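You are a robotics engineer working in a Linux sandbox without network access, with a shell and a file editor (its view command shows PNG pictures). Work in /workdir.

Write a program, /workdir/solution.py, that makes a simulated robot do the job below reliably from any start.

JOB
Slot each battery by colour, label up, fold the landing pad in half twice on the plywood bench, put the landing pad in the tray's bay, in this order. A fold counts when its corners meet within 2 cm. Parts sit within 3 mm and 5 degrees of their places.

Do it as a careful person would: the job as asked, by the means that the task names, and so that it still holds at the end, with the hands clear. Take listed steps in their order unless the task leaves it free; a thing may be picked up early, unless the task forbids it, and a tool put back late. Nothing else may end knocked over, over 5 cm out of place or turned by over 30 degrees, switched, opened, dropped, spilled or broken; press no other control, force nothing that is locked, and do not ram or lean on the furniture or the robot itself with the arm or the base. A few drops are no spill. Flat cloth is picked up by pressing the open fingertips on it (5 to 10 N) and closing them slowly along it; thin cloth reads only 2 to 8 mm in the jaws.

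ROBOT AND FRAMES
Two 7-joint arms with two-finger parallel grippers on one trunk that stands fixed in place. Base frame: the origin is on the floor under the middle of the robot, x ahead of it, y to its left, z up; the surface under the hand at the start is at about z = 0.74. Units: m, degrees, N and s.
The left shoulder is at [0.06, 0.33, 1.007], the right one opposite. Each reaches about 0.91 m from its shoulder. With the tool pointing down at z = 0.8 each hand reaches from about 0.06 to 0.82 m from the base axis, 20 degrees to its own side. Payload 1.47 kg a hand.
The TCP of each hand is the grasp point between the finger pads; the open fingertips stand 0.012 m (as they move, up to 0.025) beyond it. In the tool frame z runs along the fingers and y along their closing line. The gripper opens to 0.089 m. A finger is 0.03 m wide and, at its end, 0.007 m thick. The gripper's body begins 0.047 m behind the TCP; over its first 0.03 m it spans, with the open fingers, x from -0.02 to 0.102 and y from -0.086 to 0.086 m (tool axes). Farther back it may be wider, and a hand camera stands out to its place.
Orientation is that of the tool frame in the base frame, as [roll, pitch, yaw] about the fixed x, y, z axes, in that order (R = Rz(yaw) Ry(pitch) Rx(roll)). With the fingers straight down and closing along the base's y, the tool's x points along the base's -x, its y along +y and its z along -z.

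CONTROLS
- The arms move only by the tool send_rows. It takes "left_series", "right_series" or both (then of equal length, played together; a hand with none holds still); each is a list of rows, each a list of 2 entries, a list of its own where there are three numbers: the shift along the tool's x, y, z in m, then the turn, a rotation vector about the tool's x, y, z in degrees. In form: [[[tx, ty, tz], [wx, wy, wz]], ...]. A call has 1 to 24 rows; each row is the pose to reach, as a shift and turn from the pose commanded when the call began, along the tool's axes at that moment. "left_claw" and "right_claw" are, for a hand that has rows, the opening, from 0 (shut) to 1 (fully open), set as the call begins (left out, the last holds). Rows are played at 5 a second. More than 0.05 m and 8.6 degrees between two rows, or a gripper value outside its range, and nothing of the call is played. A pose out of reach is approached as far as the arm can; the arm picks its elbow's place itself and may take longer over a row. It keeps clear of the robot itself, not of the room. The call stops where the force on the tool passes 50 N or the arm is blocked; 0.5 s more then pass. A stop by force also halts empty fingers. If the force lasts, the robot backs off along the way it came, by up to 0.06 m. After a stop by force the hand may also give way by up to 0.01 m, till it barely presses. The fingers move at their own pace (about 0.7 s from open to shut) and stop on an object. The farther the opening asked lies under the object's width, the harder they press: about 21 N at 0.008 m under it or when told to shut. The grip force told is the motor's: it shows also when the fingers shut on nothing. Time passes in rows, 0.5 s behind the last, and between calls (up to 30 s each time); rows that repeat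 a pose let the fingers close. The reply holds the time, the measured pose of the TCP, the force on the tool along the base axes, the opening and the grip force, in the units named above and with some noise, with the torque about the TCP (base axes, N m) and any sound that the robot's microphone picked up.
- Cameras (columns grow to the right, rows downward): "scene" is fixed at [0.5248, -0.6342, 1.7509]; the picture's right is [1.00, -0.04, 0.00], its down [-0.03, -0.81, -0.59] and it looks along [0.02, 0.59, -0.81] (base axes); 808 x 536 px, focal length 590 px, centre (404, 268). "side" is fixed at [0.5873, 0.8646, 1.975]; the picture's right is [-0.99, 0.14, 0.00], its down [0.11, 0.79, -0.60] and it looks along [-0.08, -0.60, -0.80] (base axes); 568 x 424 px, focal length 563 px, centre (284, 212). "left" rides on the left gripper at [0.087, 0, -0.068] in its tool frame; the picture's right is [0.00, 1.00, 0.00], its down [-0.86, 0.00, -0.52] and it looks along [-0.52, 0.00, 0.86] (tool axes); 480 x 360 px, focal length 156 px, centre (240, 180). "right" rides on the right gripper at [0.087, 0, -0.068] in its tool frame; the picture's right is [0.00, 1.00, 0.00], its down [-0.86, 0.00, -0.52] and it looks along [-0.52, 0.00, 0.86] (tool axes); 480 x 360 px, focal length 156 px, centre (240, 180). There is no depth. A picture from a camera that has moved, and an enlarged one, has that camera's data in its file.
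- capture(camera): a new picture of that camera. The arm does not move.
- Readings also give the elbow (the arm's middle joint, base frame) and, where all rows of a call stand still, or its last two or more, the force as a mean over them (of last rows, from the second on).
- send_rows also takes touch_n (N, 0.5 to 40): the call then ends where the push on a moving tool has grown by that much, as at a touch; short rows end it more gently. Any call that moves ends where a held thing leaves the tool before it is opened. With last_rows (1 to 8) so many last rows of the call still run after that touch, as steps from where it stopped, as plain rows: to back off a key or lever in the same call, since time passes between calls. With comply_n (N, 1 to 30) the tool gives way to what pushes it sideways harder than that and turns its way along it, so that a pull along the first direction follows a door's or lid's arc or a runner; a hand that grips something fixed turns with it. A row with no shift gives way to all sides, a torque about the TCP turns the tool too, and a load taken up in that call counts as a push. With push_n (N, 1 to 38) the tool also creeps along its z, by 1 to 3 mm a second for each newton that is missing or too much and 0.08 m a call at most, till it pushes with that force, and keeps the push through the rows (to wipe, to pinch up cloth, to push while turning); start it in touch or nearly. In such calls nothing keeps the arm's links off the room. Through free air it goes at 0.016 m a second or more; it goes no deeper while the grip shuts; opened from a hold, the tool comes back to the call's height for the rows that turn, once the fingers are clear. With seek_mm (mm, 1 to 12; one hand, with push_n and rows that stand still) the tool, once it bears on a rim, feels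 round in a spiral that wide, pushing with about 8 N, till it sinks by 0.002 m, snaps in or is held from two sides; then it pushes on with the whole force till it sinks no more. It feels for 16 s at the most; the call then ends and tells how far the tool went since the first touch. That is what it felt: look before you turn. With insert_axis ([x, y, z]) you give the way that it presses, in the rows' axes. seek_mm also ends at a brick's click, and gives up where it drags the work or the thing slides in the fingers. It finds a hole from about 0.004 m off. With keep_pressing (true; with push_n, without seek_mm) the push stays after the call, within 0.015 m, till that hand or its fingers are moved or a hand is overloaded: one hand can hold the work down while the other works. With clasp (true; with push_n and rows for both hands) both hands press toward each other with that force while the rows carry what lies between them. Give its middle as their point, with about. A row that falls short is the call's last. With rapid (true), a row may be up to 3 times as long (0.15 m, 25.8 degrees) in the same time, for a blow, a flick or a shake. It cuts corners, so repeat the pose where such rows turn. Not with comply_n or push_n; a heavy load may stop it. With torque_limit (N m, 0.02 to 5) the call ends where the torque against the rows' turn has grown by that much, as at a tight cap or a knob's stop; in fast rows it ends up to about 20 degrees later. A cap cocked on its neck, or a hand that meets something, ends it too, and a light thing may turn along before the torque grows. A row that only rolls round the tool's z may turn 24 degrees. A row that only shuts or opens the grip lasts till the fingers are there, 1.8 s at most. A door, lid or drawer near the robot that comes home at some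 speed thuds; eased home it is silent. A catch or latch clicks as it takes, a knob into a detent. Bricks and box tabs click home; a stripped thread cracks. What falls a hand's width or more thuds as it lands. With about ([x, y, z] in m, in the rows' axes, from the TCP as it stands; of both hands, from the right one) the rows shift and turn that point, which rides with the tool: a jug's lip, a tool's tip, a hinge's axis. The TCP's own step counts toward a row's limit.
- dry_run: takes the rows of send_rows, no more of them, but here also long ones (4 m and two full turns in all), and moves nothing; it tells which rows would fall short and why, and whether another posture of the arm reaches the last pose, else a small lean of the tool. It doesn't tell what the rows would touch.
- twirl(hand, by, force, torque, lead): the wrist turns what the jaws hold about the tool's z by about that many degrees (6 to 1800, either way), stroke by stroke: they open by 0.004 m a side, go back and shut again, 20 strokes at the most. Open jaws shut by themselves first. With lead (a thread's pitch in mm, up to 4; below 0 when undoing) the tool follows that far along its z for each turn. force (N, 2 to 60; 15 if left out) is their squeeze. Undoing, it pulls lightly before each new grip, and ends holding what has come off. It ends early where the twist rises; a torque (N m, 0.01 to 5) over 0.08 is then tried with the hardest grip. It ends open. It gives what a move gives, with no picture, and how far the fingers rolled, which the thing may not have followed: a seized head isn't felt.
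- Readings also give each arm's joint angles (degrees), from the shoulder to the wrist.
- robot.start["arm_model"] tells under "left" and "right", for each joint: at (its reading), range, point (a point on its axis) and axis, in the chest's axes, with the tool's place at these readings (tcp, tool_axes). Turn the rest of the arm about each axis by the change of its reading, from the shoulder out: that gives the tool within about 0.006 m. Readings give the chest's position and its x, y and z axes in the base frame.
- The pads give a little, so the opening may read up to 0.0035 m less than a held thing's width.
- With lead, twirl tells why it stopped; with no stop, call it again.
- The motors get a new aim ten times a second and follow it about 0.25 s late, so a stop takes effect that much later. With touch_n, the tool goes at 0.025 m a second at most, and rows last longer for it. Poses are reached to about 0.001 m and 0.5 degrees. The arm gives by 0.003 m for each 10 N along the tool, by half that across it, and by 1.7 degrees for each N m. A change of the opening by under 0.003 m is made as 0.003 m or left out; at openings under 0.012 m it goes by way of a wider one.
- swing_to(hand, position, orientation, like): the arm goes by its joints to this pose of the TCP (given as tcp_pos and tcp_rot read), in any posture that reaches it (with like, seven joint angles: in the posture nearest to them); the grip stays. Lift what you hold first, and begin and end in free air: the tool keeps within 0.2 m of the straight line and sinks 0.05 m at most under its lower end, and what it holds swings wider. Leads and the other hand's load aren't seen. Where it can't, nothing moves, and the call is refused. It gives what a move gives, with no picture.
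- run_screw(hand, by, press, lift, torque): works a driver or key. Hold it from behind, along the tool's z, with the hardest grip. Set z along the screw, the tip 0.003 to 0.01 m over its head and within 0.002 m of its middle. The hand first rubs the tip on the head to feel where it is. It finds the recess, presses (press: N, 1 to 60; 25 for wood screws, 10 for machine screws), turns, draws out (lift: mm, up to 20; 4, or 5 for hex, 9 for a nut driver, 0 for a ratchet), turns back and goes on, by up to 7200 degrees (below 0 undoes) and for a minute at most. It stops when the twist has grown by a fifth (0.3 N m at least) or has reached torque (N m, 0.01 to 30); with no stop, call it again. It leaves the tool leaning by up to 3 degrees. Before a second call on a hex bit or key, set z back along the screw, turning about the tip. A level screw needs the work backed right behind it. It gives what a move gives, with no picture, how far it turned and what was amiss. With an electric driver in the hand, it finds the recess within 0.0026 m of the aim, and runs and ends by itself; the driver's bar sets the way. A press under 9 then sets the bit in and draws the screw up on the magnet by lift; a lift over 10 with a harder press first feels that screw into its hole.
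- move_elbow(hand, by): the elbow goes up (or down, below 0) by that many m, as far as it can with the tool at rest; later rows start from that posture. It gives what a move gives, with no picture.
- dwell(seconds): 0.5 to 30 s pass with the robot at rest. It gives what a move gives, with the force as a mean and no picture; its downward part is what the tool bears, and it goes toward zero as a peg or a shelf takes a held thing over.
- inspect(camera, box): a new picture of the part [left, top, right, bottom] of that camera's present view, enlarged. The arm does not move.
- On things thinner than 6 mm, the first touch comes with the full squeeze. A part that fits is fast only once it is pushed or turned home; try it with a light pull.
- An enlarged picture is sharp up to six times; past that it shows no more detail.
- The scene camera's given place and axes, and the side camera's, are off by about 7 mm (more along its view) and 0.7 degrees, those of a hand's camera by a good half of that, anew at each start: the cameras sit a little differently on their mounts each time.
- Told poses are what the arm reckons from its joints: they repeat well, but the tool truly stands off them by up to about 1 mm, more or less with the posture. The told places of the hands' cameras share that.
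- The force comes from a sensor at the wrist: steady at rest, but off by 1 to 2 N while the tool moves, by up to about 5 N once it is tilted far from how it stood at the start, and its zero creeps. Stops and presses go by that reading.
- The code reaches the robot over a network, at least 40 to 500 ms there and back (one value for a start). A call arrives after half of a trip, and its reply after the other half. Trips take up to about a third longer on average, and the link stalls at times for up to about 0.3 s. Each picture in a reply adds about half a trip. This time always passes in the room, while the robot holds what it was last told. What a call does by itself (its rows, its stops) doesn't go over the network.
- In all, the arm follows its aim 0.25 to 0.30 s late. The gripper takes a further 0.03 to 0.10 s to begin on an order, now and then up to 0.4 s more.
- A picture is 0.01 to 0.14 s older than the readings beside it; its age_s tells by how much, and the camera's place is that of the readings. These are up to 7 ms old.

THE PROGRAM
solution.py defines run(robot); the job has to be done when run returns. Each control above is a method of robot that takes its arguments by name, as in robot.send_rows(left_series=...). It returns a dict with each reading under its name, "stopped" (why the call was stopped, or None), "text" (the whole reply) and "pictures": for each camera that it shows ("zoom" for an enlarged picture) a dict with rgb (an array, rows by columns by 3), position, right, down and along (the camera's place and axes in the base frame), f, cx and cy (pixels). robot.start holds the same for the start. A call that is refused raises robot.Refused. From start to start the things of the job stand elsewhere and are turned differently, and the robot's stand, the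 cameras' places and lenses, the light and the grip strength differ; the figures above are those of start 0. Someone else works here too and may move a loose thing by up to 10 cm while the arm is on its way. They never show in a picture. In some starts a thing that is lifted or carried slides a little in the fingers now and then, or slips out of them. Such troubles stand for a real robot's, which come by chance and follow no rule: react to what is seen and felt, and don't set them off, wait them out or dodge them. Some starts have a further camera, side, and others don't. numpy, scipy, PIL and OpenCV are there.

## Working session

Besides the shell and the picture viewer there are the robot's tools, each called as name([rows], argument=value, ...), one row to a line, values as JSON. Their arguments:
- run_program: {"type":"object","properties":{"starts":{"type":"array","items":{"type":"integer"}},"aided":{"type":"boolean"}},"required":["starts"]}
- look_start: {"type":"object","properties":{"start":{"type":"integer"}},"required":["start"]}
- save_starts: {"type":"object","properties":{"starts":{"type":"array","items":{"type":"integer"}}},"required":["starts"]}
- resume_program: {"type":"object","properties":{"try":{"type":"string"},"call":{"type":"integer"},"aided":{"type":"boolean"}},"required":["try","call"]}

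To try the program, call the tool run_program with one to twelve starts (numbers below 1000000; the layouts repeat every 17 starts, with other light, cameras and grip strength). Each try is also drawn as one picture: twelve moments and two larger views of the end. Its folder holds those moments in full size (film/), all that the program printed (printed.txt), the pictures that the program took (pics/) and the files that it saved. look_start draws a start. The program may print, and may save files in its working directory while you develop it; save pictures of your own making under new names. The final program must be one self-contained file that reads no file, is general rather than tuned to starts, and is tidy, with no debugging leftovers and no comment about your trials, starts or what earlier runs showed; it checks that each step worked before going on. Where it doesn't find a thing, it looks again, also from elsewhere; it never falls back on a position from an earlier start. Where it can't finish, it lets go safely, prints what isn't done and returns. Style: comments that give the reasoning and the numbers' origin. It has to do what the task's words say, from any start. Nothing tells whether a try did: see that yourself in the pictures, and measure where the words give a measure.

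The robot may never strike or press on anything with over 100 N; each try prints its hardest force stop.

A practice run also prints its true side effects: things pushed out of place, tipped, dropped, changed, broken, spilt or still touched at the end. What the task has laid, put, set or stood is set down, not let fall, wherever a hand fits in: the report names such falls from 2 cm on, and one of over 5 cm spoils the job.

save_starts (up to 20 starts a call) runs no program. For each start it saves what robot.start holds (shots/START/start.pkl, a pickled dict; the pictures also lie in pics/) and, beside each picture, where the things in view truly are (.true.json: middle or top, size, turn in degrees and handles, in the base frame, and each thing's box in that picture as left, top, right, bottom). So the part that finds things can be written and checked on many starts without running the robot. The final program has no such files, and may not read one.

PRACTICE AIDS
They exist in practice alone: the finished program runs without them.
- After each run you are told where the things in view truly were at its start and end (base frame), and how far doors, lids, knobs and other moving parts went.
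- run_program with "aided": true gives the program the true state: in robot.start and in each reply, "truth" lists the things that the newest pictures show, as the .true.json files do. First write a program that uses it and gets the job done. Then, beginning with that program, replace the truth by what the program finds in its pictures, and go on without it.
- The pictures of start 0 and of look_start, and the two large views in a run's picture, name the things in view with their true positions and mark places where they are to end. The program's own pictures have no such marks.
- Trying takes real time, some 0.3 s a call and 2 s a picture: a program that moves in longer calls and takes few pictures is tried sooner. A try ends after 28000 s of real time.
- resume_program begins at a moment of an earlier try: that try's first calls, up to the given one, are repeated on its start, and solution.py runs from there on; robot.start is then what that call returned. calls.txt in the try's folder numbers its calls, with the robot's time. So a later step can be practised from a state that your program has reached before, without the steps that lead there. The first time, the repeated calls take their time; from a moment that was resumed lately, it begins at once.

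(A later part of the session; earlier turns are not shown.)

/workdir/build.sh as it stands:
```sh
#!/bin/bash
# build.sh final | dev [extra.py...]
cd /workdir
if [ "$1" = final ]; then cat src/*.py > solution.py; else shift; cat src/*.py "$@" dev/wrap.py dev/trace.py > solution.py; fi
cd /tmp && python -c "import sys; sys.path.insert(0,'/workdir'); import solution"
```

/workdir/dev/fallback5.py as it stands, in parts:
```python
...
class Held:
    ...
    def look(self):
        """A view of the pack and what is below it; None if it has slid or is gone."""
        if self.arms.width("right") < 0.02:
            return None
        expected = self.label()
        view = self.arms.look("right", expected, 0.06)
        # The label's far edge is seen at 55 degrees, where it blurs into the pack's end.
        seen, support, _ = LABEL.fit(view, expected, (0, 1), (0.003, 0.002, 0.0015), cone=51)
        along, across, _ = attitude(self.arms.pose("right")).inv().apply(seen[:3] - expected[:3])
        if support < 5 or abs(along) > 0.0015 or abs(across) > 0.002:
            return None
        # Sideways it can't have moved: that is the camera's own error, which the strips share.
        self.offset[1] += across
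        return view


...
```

```bash
cd /workdir && cat src/c_arms.py src/f_main.py
```

```text
# ---------------------------------------------------------------- arms

def hand_pose(xy, z, yaw, tilt=(0.0, 0.0)):
    """A hand's pose: TCP, yaw from tool-down, and a tilt (rotation vector about base x, y).

    Yaw is not wrapped. It runs from 0 to 330 for the left wrist and from 0 to -330 for the
    right one, so that a straight line between two poses never meets the wrist's stop.
    """
    return np.r_[xy[:2], z, yaw, tilt]


def attitude(pose):
    return (Rotation.from_rotvec([pose[4], pose[5], 0], degrees=True)
            * Rotation.from_euler("z", pose[3], degrees=True) * TOOL_DOWN)


def pose_from(position, rotation, near_yaw):
    z = rotation.apply([0, 0, 1])
    lean = np.arccos(np.clip(-z[2], -1, 1))
    tilt = lean * np.array([z[1], -z[0], 0]) / (np.hypot(*z[:2]) + 1e-9)
    yaw = (Rotation.from_rotvec(-tilt) * rotation * TOOL_DOWN.inv()).as_rotvec(degrees=True)[2]
    return np.r_[position, near_yaw + wrapped(yaw - near_yaw), np.degrees(tilt[:2])]


def at_height(pose, z):
    return np.r_[pose[:2], z, pose[3:]]


def tips_at(opening):
    """The fingers swing on links, so their tips go farther from the TCP as they close."""
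    return np.interp(opening, (0.03, 0.06, FULL_OPENING), (TIP, 0.021, 0.013))


def camera_at(place, yaw):
    """The upright hand pose that puts the hand's camera at a place."""
    tcp = place - attitude(hand_pose((0, 0), 0, yaw)).apply(CAMERA_ON_TOOL)
    return hand_pose(tcp, tcp[2], yaw)


def leaning(degrees, heading):
    """The tilt that points the fingers toward a heading and takes the wrist the other way."""
    return degrees * unit(heading - 90)


def overreach(hand, pose):
    """By how much the wrist would be too far from the shoulder; below 0 where it isn't."""
    wrist = pose[:3] - attitude(pose).apply([0, 0, WRIST])
    return np.linalg.norm(wrist - np.r_[SHOULDER[hand], SHOULDER_Z]) - REACH


def within_reach(hand, pose):
    """The pose, drawn toward the shoulder as far as need be."""
    pose = pose.copy()
    while overreach(hand, pose) > 0:
        pose[:2] += 0.01 * (SHOULDER[hand] - pose[:2])
    return pose


def leaned(hand, pose):
    """The pose, leaned about the fingertips just as far as the arm needs to reach it."""
    heading = heading_of(pose[:2] - SHOULDER[hand])
    for lean in range(0, 50, 2):
        result = pose + np.r_[np.zeros(4), leaning(lean, heading)]
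        result[:3] += attitude(pose).apply([0, 0, TIP]) - attitude(result).apply([0, 0, TIP])
        if overreach(hand, result) < 0:
            break
    return result


class Arms:
    """The robot's controls in terms of poses in the base frame, and its cameras as views."""

    def __init__(self, robot):
        self.robot, self.reply = robot, robot.start
        self.mounts = {hand: np.zeros(6) for hand in SIDE}
        self.gains = {}
        self.aims = {hand: np.zeros(6) for hand in SIDE}
        self.aims = {hand: self.pose(hand) for hand in SIDE}

    def pose(self, hand):
        rotation = Rotation.from_euler("xyz", self.reply[hand + "_tcp_rot"], degrees=True)
        return pose_from(np.array(self.reply[hand + "_tcp_pos"]), rotation, self.aims[hand][3])

    def astray(self, hand, pose, distance, angle):
        error = self.pose(hand) - pose
        return np.linalg.norm(error[:3]) > distance or np.linalg.norm(error[3:]) > angle

    def aim_at(self, hand, pose, missed=False):
        """Note the pose that the next call's rows count from.

        That is the commanded one, round which the measured one jitters by a millimetre, unless
        the hand didn't get there.
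        """
        self.aims[hand] = pose
        weight = 1.0 if missed or self.astray(hand, pose, 0.006, 3) else 0.15
        self.aims[hand] = pose + weight * (self.pose(hand) - pose)

    def width(self, hand):
        return self.reply[hand + "_grip_width"]

    def swing(self, hand, pose):
        """Go through free air into the elbow-up posture, in which the joints have most room."""
        inward = -SIDE[hand] * heading_of(pose[:2] - SHOULDER[hand])
        # In that posture joints 1, 3 and 7 are about upright and add up to the yaw.
        like = [inward, 0, 0, 110, 0, 70, SIDE[hand] * pose[3] - 180 + inward]
        self.reply = self.robot.swing_to(
            hand=hand, position=pose[:3].tolist(), like=[float(q) for q in like],
            orientation=attitude(pose).as_euler("xyz", degrees=True).tolist())
        self.aim_at(hand, pose, missed=True)

    def play(self, poses, openings=None, **options):
        """One call: a row for each pose of each hand. Returns why it stopped early, or None."""
        for hand, series in poses.items():
            now = self.aims[hand]
            back = attitude(now).inv()
            options[hand + "_series"] = [
                [back.apply(pose[:3] - now[:3]).tolist(),
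                 (back * attitude(pose)).as_rotvec(degrees=True).tolist()] for pose in series]
        for hand, opening in (openings or {}).items():
            options[hand + "_claw"] = float(np.clip(opening / FULL_OPENING, 0, 1))
        self.reply = self.robot.send_rows(**options)
        for hand, series in poses.items():
            self.aim_at(hand, series[-1], missed=bool(self.reply["stopped"]))
        return self.reply["stopped"]

    def go(self, paths, step=0.04, openings=None, **options):
        """Follow each hand's waypoints, in step with one another, by step (m) a row at most.

        A row may turn by 8.6 degrees. A call has 24 rows; the next one begins from where the
        hands have got to, and no path takes half as many calls as are allowed for here.
        """
        stops = np.swapaxes(list(paths.values()), 0, 1)
        for _ in range(8):
            rows = [np.array([self.aims[hand] for hand in paths])]
            for stop in stops:
                start, leg = rows[-1], stop - rows[-1]
                count = 1 + int(max(np.linalg.norm(leg[:, :3], axis=1).max() / step,
                                    np.linalg.norm(leg[:, 3:], axis=1).max() / 7.0))
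                rows += [start + leg * (i + 1) / count for i in range(count)]
            series, stops = np.swapaxes(rows[1:25], 0, 1), rows[25:]
            stopped = self.play(dict(zip(paths, series)), openings, **options)
            if stopped or not stops:
                return stopped
        return "the arm doesn't follow"

    def move(self, hand, *path, opening=None, **options):
        openings = None if opening is None else {hand: opening}
        return self.go({hand: path}, openings=openings, **options)

    def set_opening(self, hand, opening):
        self.play({hand: [self.aims[hand]]}, {hand: opening})

    def travel(self, hand, pose, height, opening=None):
        """Take the empty hand up to a clear height, across, and down to the pose."""
        now = self.aims[hand]
        path = [at_height(now, height)] if now[2] < height - 0.005 else []
        if pose[2] < height - 0.005:
            path.append(at_height(pose, height))
        if not self.move(hand, *path, pose, opening=opening) and self.astray(hand, pose, 0.015, 8):
            self.unwind(hand, pose)
            self.move(hand, at_height(pose, max(height, pose[2])), pose)

    def unwind(self, hand, pose):
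        """Swing to above a pose, because many turns wind the arm up against its joints' stops."""
        height = BENCH + 0.22   # a swing may sink by 5 cm
        self.move(hand, at_height(self.aims[hand], height))
        with suppress(self.robot.Refused):
            self.swing(hand, at_height(pose, height))

    def park(self, hand):
        """To the near side of the bench, clear of the other hand and of the work."""
        self.travel(hand, hand_pose((0.36, 0.45 * SIDE[hand]), 1.0, 90 * SIDE[hand]), 0.88)

    def look(self, hand, around=None, radius=0.0):
        """A new view: the whole picture, or enlarged on a level rectangle around a point."""
        picture = self.robot.capture(camera=hand)["pictures"][hand]
        if hand not in self.gains:
            self.gains[hand] = wood_gains(View(picture, self.mounts[hand], np.ones(3)))
        view = View(picture, self.mounts[hand], self.gains[hand])
        if around is None:
            return view
        corners = np.c_[np.multiply(list(product((-1, 1), repeat=2)), radius), np.zeros(4)]
        pixels, size = view.project(around[:3] + corners), np.array(view.rgb.shape[1::-1])
        # More than six times shows no more detail.
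        half = size / 2 * np.clip((np.ptp(pixels, axis=0) / size).max(), 1 / 6, 1)
        middle = np.clip((pixels.min(axis=0) + pixels.max(axis=0)) / 2, half, size - half)
        box = [int(v) for v in np.r_[middle - half, middle + half]]
        picture = self.robot.inspect(camera=hand, box=box)["pictures"]["zoom"]
        return View(picture, self.mounts[hand], self.gains[hand])


def calibrate(arms, hand, mark, pose, stations, span):
    """Find the error of a hand camera's mount, by seeing one mark from several sides.

    As told, the camera is several millimetres off, and a pocket leaves only one to spare.
    Returns the mark's pose, or None if the views don't agree: the mark may have been moved.
    """
    views, sightings = [], []
    for station in stations:
        arms.move(hand, within_reach(hand, station))
        views.append(arms.look(hand, pose, span))
        hits = mark.search(views[-1], pose, 0.025, pose[2] + np.linspace(-0.014, 0.014, 5),
                           pose[3] + np.array([-4, 0, 4]), least=0.5)
        if not hits:
            return None
        sightings.append(mark.fit(views[-1], hits[0], (0, 1, 2, 3), (0.003, 0.002, 0.0015))[2])
    free = [0, 1, 3, *range(5, 11)]   # the mark's x, y and yaw, and all of the mount
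    pose, mount, _ = mark.solve(sightings, pose, free)
    sightings = [(view.remount(mount), *mark.edges(view, pose, 0.002)) for view in views]
    pose, mount, support = mark.solve(sightings, pose, free)
    if support < 0.6 * len(views) * len(mark.points):
        return None
    arms.mounts[hand] = mount
    return pose


# ---------------------------------------------------------------- the job

def stand_clear(arms):
    """Set down whatever the hands still hold, and take them away from the work."""
    held = [hand for hand in SIDE
            if arms.reply[hand + "_finger_force"] > 2 and arms.width(hand) > ONE_PLY]
    if held:
        down = {hand: [at_height(arms.aims[hand], BENCH + 0.035)] for hand in held}
        arms.go(down, 0.01, touch_n=3)
    for hand in held:
        let_go(arms, hand, arms.width(hand))
    for hand in SIDE:
        arms.park(hand)


def run(robot):
    arms = Arms(robot)
    todo = ["slotting the packs", "the first fold", "the second fold", "laying the pad in the bay"]
    try:
        arms.swing("left", hand_pose((0.36, 0.45), 1.0, 90))
        tray = slot_packs(arms, find_tray(arms))
        todo.pop(0)
        edge = bench_edge(arms)
        strip = fold_toward_robot(arms, edge, tray)
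        todo.pop(0)
        square = fold_to_left(arms, strip, edge)
        todo.pop(0)
        tray = refind_tray(arms, tray)
        lay_in_bay(arms, tray, square, edge)
        check_bay(arms, refind_tray(arms, tray))
    except Exception as trouble:   # whatever it is, the hands must not stay in the work
        print(f"Stopped: {trouble}. Not done: {', '.join(todo)}.")
    try:
        stand_clear(arms)
    except robot.Refused as trouble:
        print("The hands could not be taken clear:", trouble)
```

```bash
cd /workdir && cat src/e_pad.py
```

```text
# ---------------------------------------------------------------- the landing pad

Outline = namedtuple("Outline", "points middle size turn area")

PINCH = 0.04         # opening for a pinch; wider ones bunch the cloth, which jams in the jaws
PINCHED_HEM = 0.036  # the cloth that such a pinch gathers between the hem and the fingertips
ONE_PLY = 0.0008     # empty jaws read 0, and 1.5 mm or more with cloth
WAD = 0.0065         # more than the plies of a flat pinch read
JUT = 0.02           # corners stick out straight by this much; from 3 cm on they droop
SCOOP = 0.065        # opening in which the upper finger clears the pad as the lower one rises
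SLANT = 35           # lean for laying cloth down; beyond 45 the gripper's body meets the bench
CREEP = 0.005        # plies follow this far when the finger is drawn out from under them
# The pad is folded askew by this much, so that only its right corner comes to the bench's edge.
SKEW = -30
# Places of the left camera, 0.38 m over the bench, from which to see the pad's near edge.
PAD_SURVEY = [(0.68, 0.2), (0.6, 0.3), (0.7, 0.38), (0.68, 0.02), (0.5, 0.15)]
# The fingertips' way in the first fold: (ahead of where the lower hem is to lie, over the bench).
# The pad hangs 25 mm clear. It is drawn away from the robot as it touches down, so that its hem
# trails flat and isn't tucked under; then the hands come back over the part that lies.
HANG = (-0.03, PAD + 0.025)
TOUCH_DOWN = [(-0.02, 0.323), (0.08, 0.29), (0.15, 0.24)]
DRAPE = [(0.29, 0.09), (0.24, 0.11), (0.2, 0.105)]


def turn_of(left, right):
    """By how much the line between two points is turned from the base's y axis."""
    return heading_of(left - right) - 90


def outline_in(view, floor=BENCH):
    """The largest orange patch, laid on a floor; None if there is none."""
    plane = np.array([0, 0, floor + 0.001, 0, 0])
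    rgb, points = view.plan(plane, (0.17, 1.0), (-0.8, 0.7), 0.0015)
    # The chroma of plywood is about (0.2, -0.35), of the dark floor (0.5, -0.8), of the pad
    # (0.9, -1.2), which glare can pale.
    c, red = chroma(rgb), rgb[..., 0]
    least = np.interp(red, (90, 140), (0.72, 0.52))
    orange = (c[..., 0] > least) & (c[..., 1] < -0.55) & (red > 75)
    white = (c[..., 1] > -0.16) & (rgb[..., 2] > 135)
    # Glare and the bay's lit floor look like white print, so that counts only between orange, in
    # gaps of up to 90 mm. Growing the mask then bridges the print's blurred border.
    between = cv2.morphologyEx(np.uint8(orange), cv2.MORPH_CLOSE, np.ones((61, 61))) > 0
    mask = np.uint8(orange | white & between)
    parts = cv2.connectedComponents(cv2.dilate(mask, np.ones((7, 7))))[1] * mask
    counts = np.bincount(parts.ravel(), minlength=2)[1:]
    if counts.max() < 200:
        return None
    points = points[parts == 1 + counts.argmax()][:, :2]
    hull = cv2.convexHull(points.astype(np.float32))
    middle, _, angle = cv2.minAreaRect(hull)
    turn = wrapped(angle, 90)
    return Outline(points, np.array(middle), np.ptp(points @ frame(turn).T, axis=0), turn,
                   cv2.contourArea(hull))


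def corner(outline, heading):
    """The outline's farthest point toward a heading."""
    return outline.points[np.argmax(outline.points @ unit(heading))]


def square_corner(outline, heading):
    """Where two sides meet. That also places a corner that hangs out of sight over an edge."""
    near = outline.points[np.linalg.norm(outline.points - corner(outline, heading), axis=1) < 0.12]
    axes = frame(heading - 45)
    return (near @ axes.T).max(axis=0) @ axes


def corner_near(arms, hand, expected, heading, floor=BENCH):
    """A corner of the pad, in an enlarged picture; None if it isn't about where expected."""
    outline = outline_in(arms.look(hand, np.r_[expected, floor], 0.05), floor)
    if outline is not None:
        near = outline.points[np.abs(outline.points - expected).max(axis=1) < 0.045]
        if len(near):
            seen = corner(outline._replace(points=near), heading)
            if np.linalg.norm(seen - expected) < 0.025:
                return seen
    return None


def look_down(arms, hand, near, yaw, floor=BENCH):
    """The folded pad's outline, seen from straight above; searched for if it isn't near."""
    for spot in [near] + [np.subtract(place, (0.08, 0)) for place in PAD_SURVEY]:
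        for _ in range(3):
            # The camera sees 40 degrees toward the fingers but only 18 the other way.
            place = np.r_[np.minimum(spot - 0.06 * unit(yaw), (0.76, 1)), BENCH + 0.33]
            arms.travel(hand, within_reach(hand, camera_at(place, yaw)), HOVER,
                        opening=FULL_OPENING)
            outline = outline_in(arms.look(hand), floor)
            if outline is None:
                break
            if np.linalg.norm(outline.middle - spot) < 0.04:
                return outline
            spot = outline.middle
    raise Unfinished("I can't find the landing pad")


def check_fold(arms, hand, near, size, floor=BENCH):
    """The folded pad's outline, if from one of three sides it is a full rectangle of this size.

    From 0.33 m above it seems 5 % larger, because its folds stand 15 mm up. Its white corner,
    which the outline leaves out, is 5 % of the square.
    """
    for yaw in (180, 150, 120):
        outline = look_down(arms, hand, near, yaw * SIDE[hand], floor)
        if (np.abs(np.sort(outline.size) - 1.05 * np.sort(size)).max() < 0.03
                and outline.area > 0.82 * np.prod(outline.size)):
            return outline
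    raise Unfinished("the landing pad's corners don't meet")


def pat(arms, hand, xy, yaw, floor=BENCH):
    """Press the cloth flat at one place. Its plies rub, so it mostly stays down."""
    pose = leaned(hand, hand_pose(xy, floor + TIP, yaw))
    arms.travel(hand, at_height(pose, pose[2] + 0.035), pose[2] + 0.06, opening=0)
    arms.move(hand, pose, step=0.006, touch_n=3)
    arms.move(hand, at_height(pose, pose[2] + 0.06), step=0.02)


def press(arms, hand, pose, width, force, rows=3):
    """Set the opening while the fingertips keep pressing on the cloth, at the pose's place."""
    rise = tips_at(width) - tips_at(arms.width(hand))
    arms.play({hand: [at_height(pose, arms.aims[hand][2] + rise)] * rows}, {hand: width},
              push_n=force)
    arms.aims[hand][2] = arms.pose(hand)[2]


def slide(arms, hand, *path, floor=BENCH):
    """Press the open fingertips on the pad and move it like a card, along (xy, yaw) stops.

    The wide stance turns the pad along with the hand; 5 N are enough for the fingers to grip it.
    """
    opening, force = 0.08, 5
    height = floor + tips_at(opening) + 0.005
    poses = [leaned(hand, hand_pose(xy, height, yaw)) for xy, yaw in path]
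    arms.travel(hand, at_height(poses[0], poses[0][2] + 0.035), HOVER, opening=opening)
    arms.move(hand, poses[0], step=0.01)
    press(arms, hand, poses[0], opening, force)
    sunk = poses[0][2] - arms.aims[hand][2]
    arms.move(hand, *[at_height(pose, pose[2] - sunk) for pose in poses[1:]], step=0.015,
              push_n=force)
    arms.aims[hand][2] = arms.pose(hand)[2]
    arms.move(hand, at_height(arms.aims[hand], HOVER), step=0.02)


def slide_corner(arms, hand, tip, heading, goal, new_heading):
    """Slide the pad, which lies toward heading from a corner, so that the corner is at goal."""
    stops = [(tip, heading), (goal + 0.04 * unit(new_heading), new_heading), (goal, new_heading)]
    if np.linalg.norm(tip - goal) < 0.06:
        del stops[1]
    # The fingertips press 5 and 13 cm from the corner, so both stay over the bench.
    slide(arms, hand, *[(xy + 0.09 * unit(way), way + 90 * SIDE[hand]) for xy, way in stops])


def follow(arms, stations, step=0.025):
    """Take both hands through a list of {hand: pose}."""
    arms.go({hand: [poses[hand] for poses in stations] for hand in SIDE}, step)


def holding(arms, *hands):
    return min(arms.width(hand) for hand in hands) > ONE_PLY


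def pinch(arms, hand, pose, sweep):
    """Press the open fingertips on the cloth with 7 N and close them slowly.

    Meanwhile the hand shifts by sweep: half the opening keeps one finger where it is. There is no
    step between 14 mm and shut, because the jaws reach narrow openings by way of wider ones.
    """
    arms.move(hand, pose, at_height(pose, BENCH + tips_at(PINCH) + 0.005), step=0.02)
    for width in (PINCH, 0.031, 0.023, 0.014, 0):
        end = pose + np.r_[np.multiply(sweep, 1 - width / PINCH), np.zeros(4)]
        press(arms, hand, end, width, 7, rows=3 if width in (PINCH, 0) else 1)
    # Jaws that stop on a wad hold only the plies in it. Eased and shut again, they flatten it.
    for _ in range(3):
        if arms.width(hand) > WAD:
            press(arms, hand, end, 0.014, 3, rows=2)
            press(arms, hand, end, 0, 3)


def pinch_corner(arms, hand, tip, heading, offset, yaw, sweep=(0.0, 0.0)):
    """Pinch the pad at an offset from its corner that points toward heading, and lift it 2 cm."""
    for _ in range(4):
        arms.travel(hand, hand_pose(tip + offset, 0.83, yaw), HOVER, opening=PINCH)
        seen = corner_near(arms, hand, tip, heading)
        tip = tip if seen is None else seen
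        pinch(arms, hand, hand_pose(tip + offset, 0.8, yaw), sweep)
        arms.move(hand, at_height(arms.aims[hand], BENCH + TIP + 0.02), step=0.02)
        if holding(arms, hand):
            return
        release(arms, hand)
    raise Unfinished("I can't pinch up the landing pad")


def release(arms, hand):
    """Let go of a pinch just over the bench, and lift the hand off the cloth."""
    arms.play({hand: [arms.aims[hand]] * 3}, {hand: 0.035})
    arms.move(hand, at_height(arms.aims[hand], HOVER), step=0.02)


def bench_edge(arms):
    """The x of the bench's near edge, which runs square to the robot."""
    for y in (-0.07, -0.17, 0.03):
        arms.travel("right", camera_at(np.array([0.3, y + 0.05, BENCH + 0.3]), -90), HOVER)
        spot = np.array([0.27, y, BENCH, 0, 0])
        view = arms.look("right", spot, (0.11, 0.04))
        rgb, points = view.plan(spot, (-0.1, 0.1), (-0.03, 0.03), 0.001)
        # The floor and the robot's stand are less than half as bright as plywood.
        profile = np.nanmedian(rgb[..., 1], axis=1)
        dark = np.flatnonzero(profile < 0.65 * np.nanmedian(profile[-40:]))
        if len(dark) > 10:
            arms.park("right")
            return points[dark.max(), 0, 0]
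    raise Unfinished("I can't make out the bench's edge")


class Hold(namedtuple("Hold", "hand root heading roll", defaults=[-90])):
    """Cloth held by its faces: it leaves the fingertips at root and runs on toward heading.

    The hand's yaw is heading + roll. A roll of 90 has the other finger underneath.
    """

    def pose(self, back, height, slant, width=0.004):
        """The hand leaning toward the heading, the lower fingertip behind and above the root."""
        pose = hand_pose(self.root - back * unit(self.heading), BENCH + height,
                         self.heading + self.roll, leaning(slant, self.heading))
        pose[:3] -= attitude(pose).apply([0, unit(self.roll)[1] * width / 2, tips_at(width)])
        return leaned(self.hand, pose)


def shows_cloth(arms, hand, xy):
    """Whether there is cloth on the bench at a point."""
    outline = outline_in(arms.look(hand, np.r_[xy, BENCH], 0.05))
    return outline is not None and np.linalg.norm(outline.points - xy, axis=1).min() < 0.006


def take_corners(arms, hand, pad, heading, goal, new_heading, one_ply=False):
    """Slide the pad till a corner juts over the bench's edge; take all its plies by their faces.

    A pinch would crease the corner, and could leave a ply behind. The pad lies toward heading
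    from the corner, and is turned to new_heading; goal is on the edge.
    Returns the hold, how deep the corner lies in the jaws, and the pad's outline as it lay.
    """
    wanted = JUT + 0.004 * one_ply   # one ply is taken short of the edge, so it juts out more
    aim, yaw = goal - wanted * unit(new_heading), 90 * SIDE[hand] - 90
    for _ in range(8):
        heading += wrapped(pad.turn + 45 - heading, 90)
        tip, square = corner(pad, heading + 180), square_corner(pad, heading + 180)
        if tip[0] < goal[0] + 0.005 and square[0] < tip[0] - 0.02:
            tip = square   # the corner hangs down over the edge
        hold = Hold(hand, tip + (goal[0] - tip[0]) / unit(heading)[0] * unit(heading), heading)
        if np.linalg.norm(tip - aim) < 0.015:
            arms.travel(hand, hold.pose(0.04, 0.03, 28, SCOOP), HOVER, opening=SCOOP)
            sag = 0.006 if one_ply else 0.003
            seen = corner_near(arms, hand, tip, heading + 180, BENCH - sag)
            tip = tip if seen is None else seen
            jut = (goal[0] - tip[0]) / unit(heading)[0]
            hold = hold._replace(root=tip + jut * unit(heading))
            if abs(jut - wanted) < 0.005:
                # A stack slides up the advancing finger; one ply would stick to it and buckle.
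                depth = jut - finger_gap(hold) * one_ply
                hold = hold._replace(root=tip + depth * unit(heading))
                if scoop_up(arms, hold, jut, jut - depth):
                    return hold, depth, pad
                lay_down(arms, hold, SLANT)
                pad = look_down(arms, hand, pad.middle, yaw)
                continue
        slide_corner(arms, hand, tip, heading, aim, new_heading)
        near = aim + (pad.middle - tip) @ frame(new_heading - heading)
        pad, heading = look_down(arms, hand, near, yaw), new_heading
    raise Unfinished("I can't take hold of the landing pad's corners")


def finger_gap(hold):
    """How near the fingertip's middle can come to the bench's edge, with 5 mm to spare."""
    return 0.005 + FINGER / 2 * abs(np.tan(np.radians(hold.heading)))


def scoop_up(arms, hold, jut, short):
    """Bring the lower finger up under the jutting corner and shut the jaws. True if all came.

    The hold's root is short of the bench's edge by so much.
    """
    hand, depth, gap = hold.hand, jut - short, finger_gap(hold) - short
    arms.move(hand, hold.pose(depth + 0.01, 0.004, 28, SCOOP),
              hold.pose(depth - 0.006, -0.024, 28, SCOOP), step=0.01)
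    # The lowest ply may jut out less than the rest, so the fingertip rises right by the edge.
    arms.move(hand, hold.pose(gap + 0.001, -0.018, 35, SCOOP), hold.pose(gap, -0.002, 40, SCOOP),
              hold.pose(max(gap - 0.001, 0), 0.006, 45, SCOOP), hold.pose(0, 0.005, 45, SCOOP),
              step=0.005)
    for width in (0.04, 0.02, 0):
        arms.play({hand: [hold.pose(0, 0.005, 45, width)] * 2}, {hand: width})
    # Lifted a little, the corner shows whether a ply has stayed behind.
    arms.move(hand, hold.pose(-0.03, 0.045, SLANT), step=0.015)
    left_behind = hold.root - 0.008 * unit(hold.heading)
    return holding(arms, hand) and not shows_cloth(arms, hand, left_behind)


def lay_down(arms, hold, slant, height=0.017):
    """Open the jaws just over the place, and draw the lower finger out from under the cloth."""
    hand = hold.hand
    arms.move(hand, hold.pose(0, height, slant), step=0.006)
    arms.play({hand: [hold.pose(0, height, slant, width) for width in (0.012, 0.022, 0.022)]},
              {hand: 0.022})
    arms.move(hand, hold.pose(0.03, height + 0.04, slant, 0.022),
              hold.pose(0.03, 0.1, slant, 0.022), step=0.01)


def near_corners(arms):
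    """The left and the right end of the spread pad's edge toward the robot."""
    for place in PAD_SURVEY:
        arms.travel("left", camera_at(np.r_[place, BENCH + 0.38], 180), 1.0, opening=FULL_OPENING)
        outline = outline_in(arms.look("left"))
        if outline is not None:
            corners = corner(outline, 135), corner(outline, -135)
            if abs(np.linalg.norm(np.subtract(*corners)) - PAD) < 0.025:
                return corners
    raise Unfinished("I can't make out the landing pad's corners")


def take_near_corners(arms, goal):
    """Take the spread pad's right near corner by its faces, and pinch up the left one.

    Returns how deep the right one lies in the jaws, and how far apart the two are held.
    """
    heading = SKEW + 45
    aim = goal - JUT * unit(heading)
    # The left hand, which reaches the pad, brings it to the right one.
    for _ in range(3):
        left, right = near_corners(arms)
        slide_corner(arms, "left", right, turn_of(left, right) + 45, aim, heading)
        arms.park("left")
        pad = look_down(arms, "right", aim + PAD / np.sqrt(2) * unit(heading), -180)
        if np.linalg.norm(corner(pad, heading + 180) - aim) < 0.2:
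            break
        arms.park("right")
    hold, depth, pad = take_corners(arms, "right", pad, heading, goal, heading, one_ply=True)
    arms.move("right", hold.pose(0, 0.007, 45), step=0.015)
    turn = hold.heading - 45
    x, y = frame(turn)
    # The outer finger stands on the bench and scoops the hem up, flush with the pad's side.
    pinch_corner(arms, "left", corner(pad, turn + 135), turn + 135, 0.015 * x - FINGER / 2 * y,
                 270 + turn)
    return depth, np.linalg.norm(arms.aims["left"][:2] - hold.root)


def drape(arms, hem, span):
    """Hang the held pad up and lay its lower half on the bench. Returns the two lying corners."""
    x, y = frame(SKEW)

    def station(ahead, height):
        root = hem + ahead * x - span / 2 * y
        left = hand_pose(root + span * y, BENCH + TIP + height, 270 + SKEW)
        return {"left": leaned("left", left),
                "right": Hold("right", root, SKEW + 45).pose(0, height, 0)}

    follow(arms, [station(0.04, 0.115)], 0.03)
    for _ in range(4):
        follow(arms, [station(*HANG)], 0.03)
        arms.robot.dwell(seconds=1)
        follow(arms, [station(*place) for place in TOUCH_DOWN], 0.012)
        follow(arms, [station(*place) for place in DRAPE], 0.02)
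        outlines = [outline_in(arms.look(hand)) for hand in SIDE]
        if None in outlines or not holding(arms, *SIDE):
            raise Unfinished("the landing pad slipped")
        # The held part is in the air and seems too wide; 150 degrees picks the lying corner.
        corners = np.array([corner(outline, SKEW + 150 * side)
                            for outline, side in zip(outlines, SIDE.values())])
        # A tuck shortens the hem or pulls one end of it ahead: then hang the pad up again.
        if (abs(np.linalg.norm(corners[0] - corners[1]) - PAD) < 0.008
                and abs(turn_of(*corners) - SKEW) < 4):
            break
        follow(arms, [station(0.12, 0.235)])
    return corners


def fold_toward_robot(arms, edge, tray):
    """The first fold. Returns the outline of the strip that it makes.

    The pad is hung up by its near corners, which also lets a turned-over corner fall open, draped
    on the bench, and the held corners are laid on the other two.
    """
    # Turned by SKEW, the pad reaches 0.17 m to the right of its near corner: keep it off the tray.
    depth, span = take_near_corners(arms, np.array([edge, min(tray.pose[1] + 0.43, 0.11)]))
    corners = drape(arms, np.array([edge + 0.02, -0.01]) + PAD / 2 * unit(SKEW + 90), span)
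    turn = turn_of(*corners)
    x, y = frame(turn)
    # The pinched hem stands up in the jaws, and falls out toward the robot as they open.
    left = corners[0] + PINCHED_HEM * x - FINGER / 2 * y
    right = Hold("right", corners[1] + depth * unit(turn + 45), turn + 45)

    def station(ahead, height):
        return {"left": hand_pose(left + ahead * x, BENCH + TIP + height, 270 + turn),
                "right": right._replace(root=right.root + ahead * x).pose(0, height, SLANT)}

    follow(arms, [station(0.03, 0.058), station(0, 0.03)])
    follow(arms, [station(0, 0.017)], 0.006)
    release(arms, "left")
    lay_down(arms, right, SLANT)
    arms.park("right")
    for tip, side in zip(corners, (1, -1)):
        pat(arms, "left", tip + 0.016 * unit(turn - 45 * side), 90 + turn)
    return check_fold(arms, "left", corners.mean(axis=0) + PAD / 4 * x, (PAD, PAD / 2))


def fold_to_left(arms, strip, edge):
    """The second fold. Returns the outline of the square that it makes.

    The left hand carries the strip's two right corners to its two left ones, and the right hand
    carries the end of the first fold alongside, so that the strip doesn't twist.
    """
    hold, depth, strip = take_corners(arms, "left", strip, SKEW + 45, np.array([edge, -0.025]),
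                                      SKEW + 45)
    arms.move("left", hold.pose(0, 0.007, 45), step=0.015)
    turn = hold.heading - 45
    x, y = frame(turn)
    tip, target = hold.root - depth * unit(hold.heading), corner(strip, turn + 135)
    # The inner finger stays where it is set down, so that the pinch doesn't drag the strip.
    pinch_corner(arms, "right", corner(strip, turn - 45), turn - 45, -0.016 * x + 0.015 * y,
                 turn - 180, PINCH / 2 * y)
    first = dict(arms.aims)

    def landing():
        # The target is the outer one of the two corners below, so aim a little inside it.
        root = target + depth * unit(turn - 45) + 0.004 * x - 0.002 * y
        return Hold("left", root, turn - 45, 90)

    def station(part, rise):
        """Both hands when a part of the way is done, on an arc that rises by so much."""
        spine = target + (first["right"][:2] - tip) @ x * x - 0.04 * y
        last = {"left": landing().pose(0, 0.033, SLANT),
                "right": hand_pose(spine, BENCH + TIP + 0.035, turn - 180)}
        return {hand: first[hand] + part * (last[hand] - first[hand]) + (0, 0, rise, 0, 0, 0)
                for hand in SIDE}

    follow(arms, [station(0.05, 0.025), station(0.25, 0.07), station(0.5, 0.08),
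                  station(0.75, 0.058)], 0.02)
    seen = corner_near(arms, "left", target, turn + 135)
    target = target if seen is None else seen
    follow(arms, [station(1, 0)], 0.02)
    follow(arms, [dict(station(1, -0.013), left=landing().pose(0, 0.017, SLANT))], 0.006)
    release(arms, "right")
    lay_down(arms, landing(), SLANT)
    arms.park("right")
    pat(arms, "left", target + 0.02 * unit(turn - 45), turn + 45)
    pad = check_fold(arms, "left", target + PAD / 4 * (x - y), (PAD / 2, PAD / 2))
    arms.park("left")
    return pad


def lay_in_bay(arms, tray, pad, edge):
    """Carry the folded pad by its four corners, and draw it into the bay so that it trails flat."""
    hold, depth, _ = take_corners(arms, "right", pad, SKEW - 45, np.array([edge, 0.0]), 0)
    diagonal = PAD / np.sqrt(2)
    heading, middle = tray.pose[3] - 45, point_on(tray.pose, BAY_X)[:2]
    # The bends of the folds take up about 2 cm of the diagonal.
    end = Hold("right", middle - ((diagonal - 0.02) / 2 - depth - CREEP) * unit(heading), heading)
    floor = BAY_FLOOR - BENCH
    touching = floor + diagonal - depth
    high = POCKET_FLOOR + PACK[2] - BENCH + diagonal - depth + 0.025   # 25 mm over the packs
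    arms.move("right", hold.pose(-0.12, 0.17, 15), hold.pose(-0.18, high, 0), step=0.02)
    arms.move("right", end.pose(-0.275, high, 0), step=0.03)
    # The lowest corner touches down in the bay's far corner, and trails from there.
    arms.move("right", end.pose(-0.275, touching + 0.02, 0), end.pose(-0.195, touching - 0.02, 0),
              end.pose(-0.07, floor + 0.08, 20), end.pose(-0.035, floor + 0.025, 20),
              end.pose(0, floor + 0.017, 20), step=0.015)
    lay_down(arms, end, 20, floor + 0.017)
    pad = look_down(arms, "right", middle, -180, BAY_FLOOR)
    pat(arms, "right", corner(pad, heading + 180) + 0.02 * unit(heading), heading - 90, BAY_FLOOR)


def check_bay(arms, tray):
    """See that all of the pad lies inside the bay; if not, slide it to the bay's middle."""
    middle = point_on(tray.pose, BAY_X)[:2]
    for _ in range(3):
        pad = look_down(arms, "right", middle, -180, BAY_FLOOR)
        if (np.abs((pad.points - middle) @ frame(tray.pose[3]).T) < np.divide(BAY, 2)).all():
            return check_fold(arms, "right", pad.middle, (PAD / 2, PAD / 2), BAY_FLOOR)
        slide(arms, "right", (pad.middle, -180), (middle, -180), floor=BAY_FLOOR)
    raise Unfinished("the landing pad isn't all inside the bay")
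```

```bash
cd /workdir && python - <<'E'
p='src/d_packs.py'
s=open(p).read()
old="""        if support < 5 or abs(along) > 0.0015 or abs(across) > 0.002:
            return None
"""
new="""        # In this view an unmoved label reads 0.5 mm toward the camera, give or take 1.5 mm.
        if support < 5 or abs(along - 0.0005) > 0.0018 or abs(across) > 0.0025:
            return None
"""
assert old in s
open(p,'w').write(s.replace(old,new))
E
./build.sh final && awk 'length>100' solution.py | wc -l && diff solution.py dev/fallback5.py
```

```text
0
826,827c826
<         # In this view an unmoved label reads 0.5 mm toward the camera, give or take 1.5 mm.
<         if support < 5 or abs(along - 0.0005) > 0.0018 or abs(across) > 0.0025:
---
>         if support < 5 or abs(along) > 0.0015 or abs(across) > 0.002:
```

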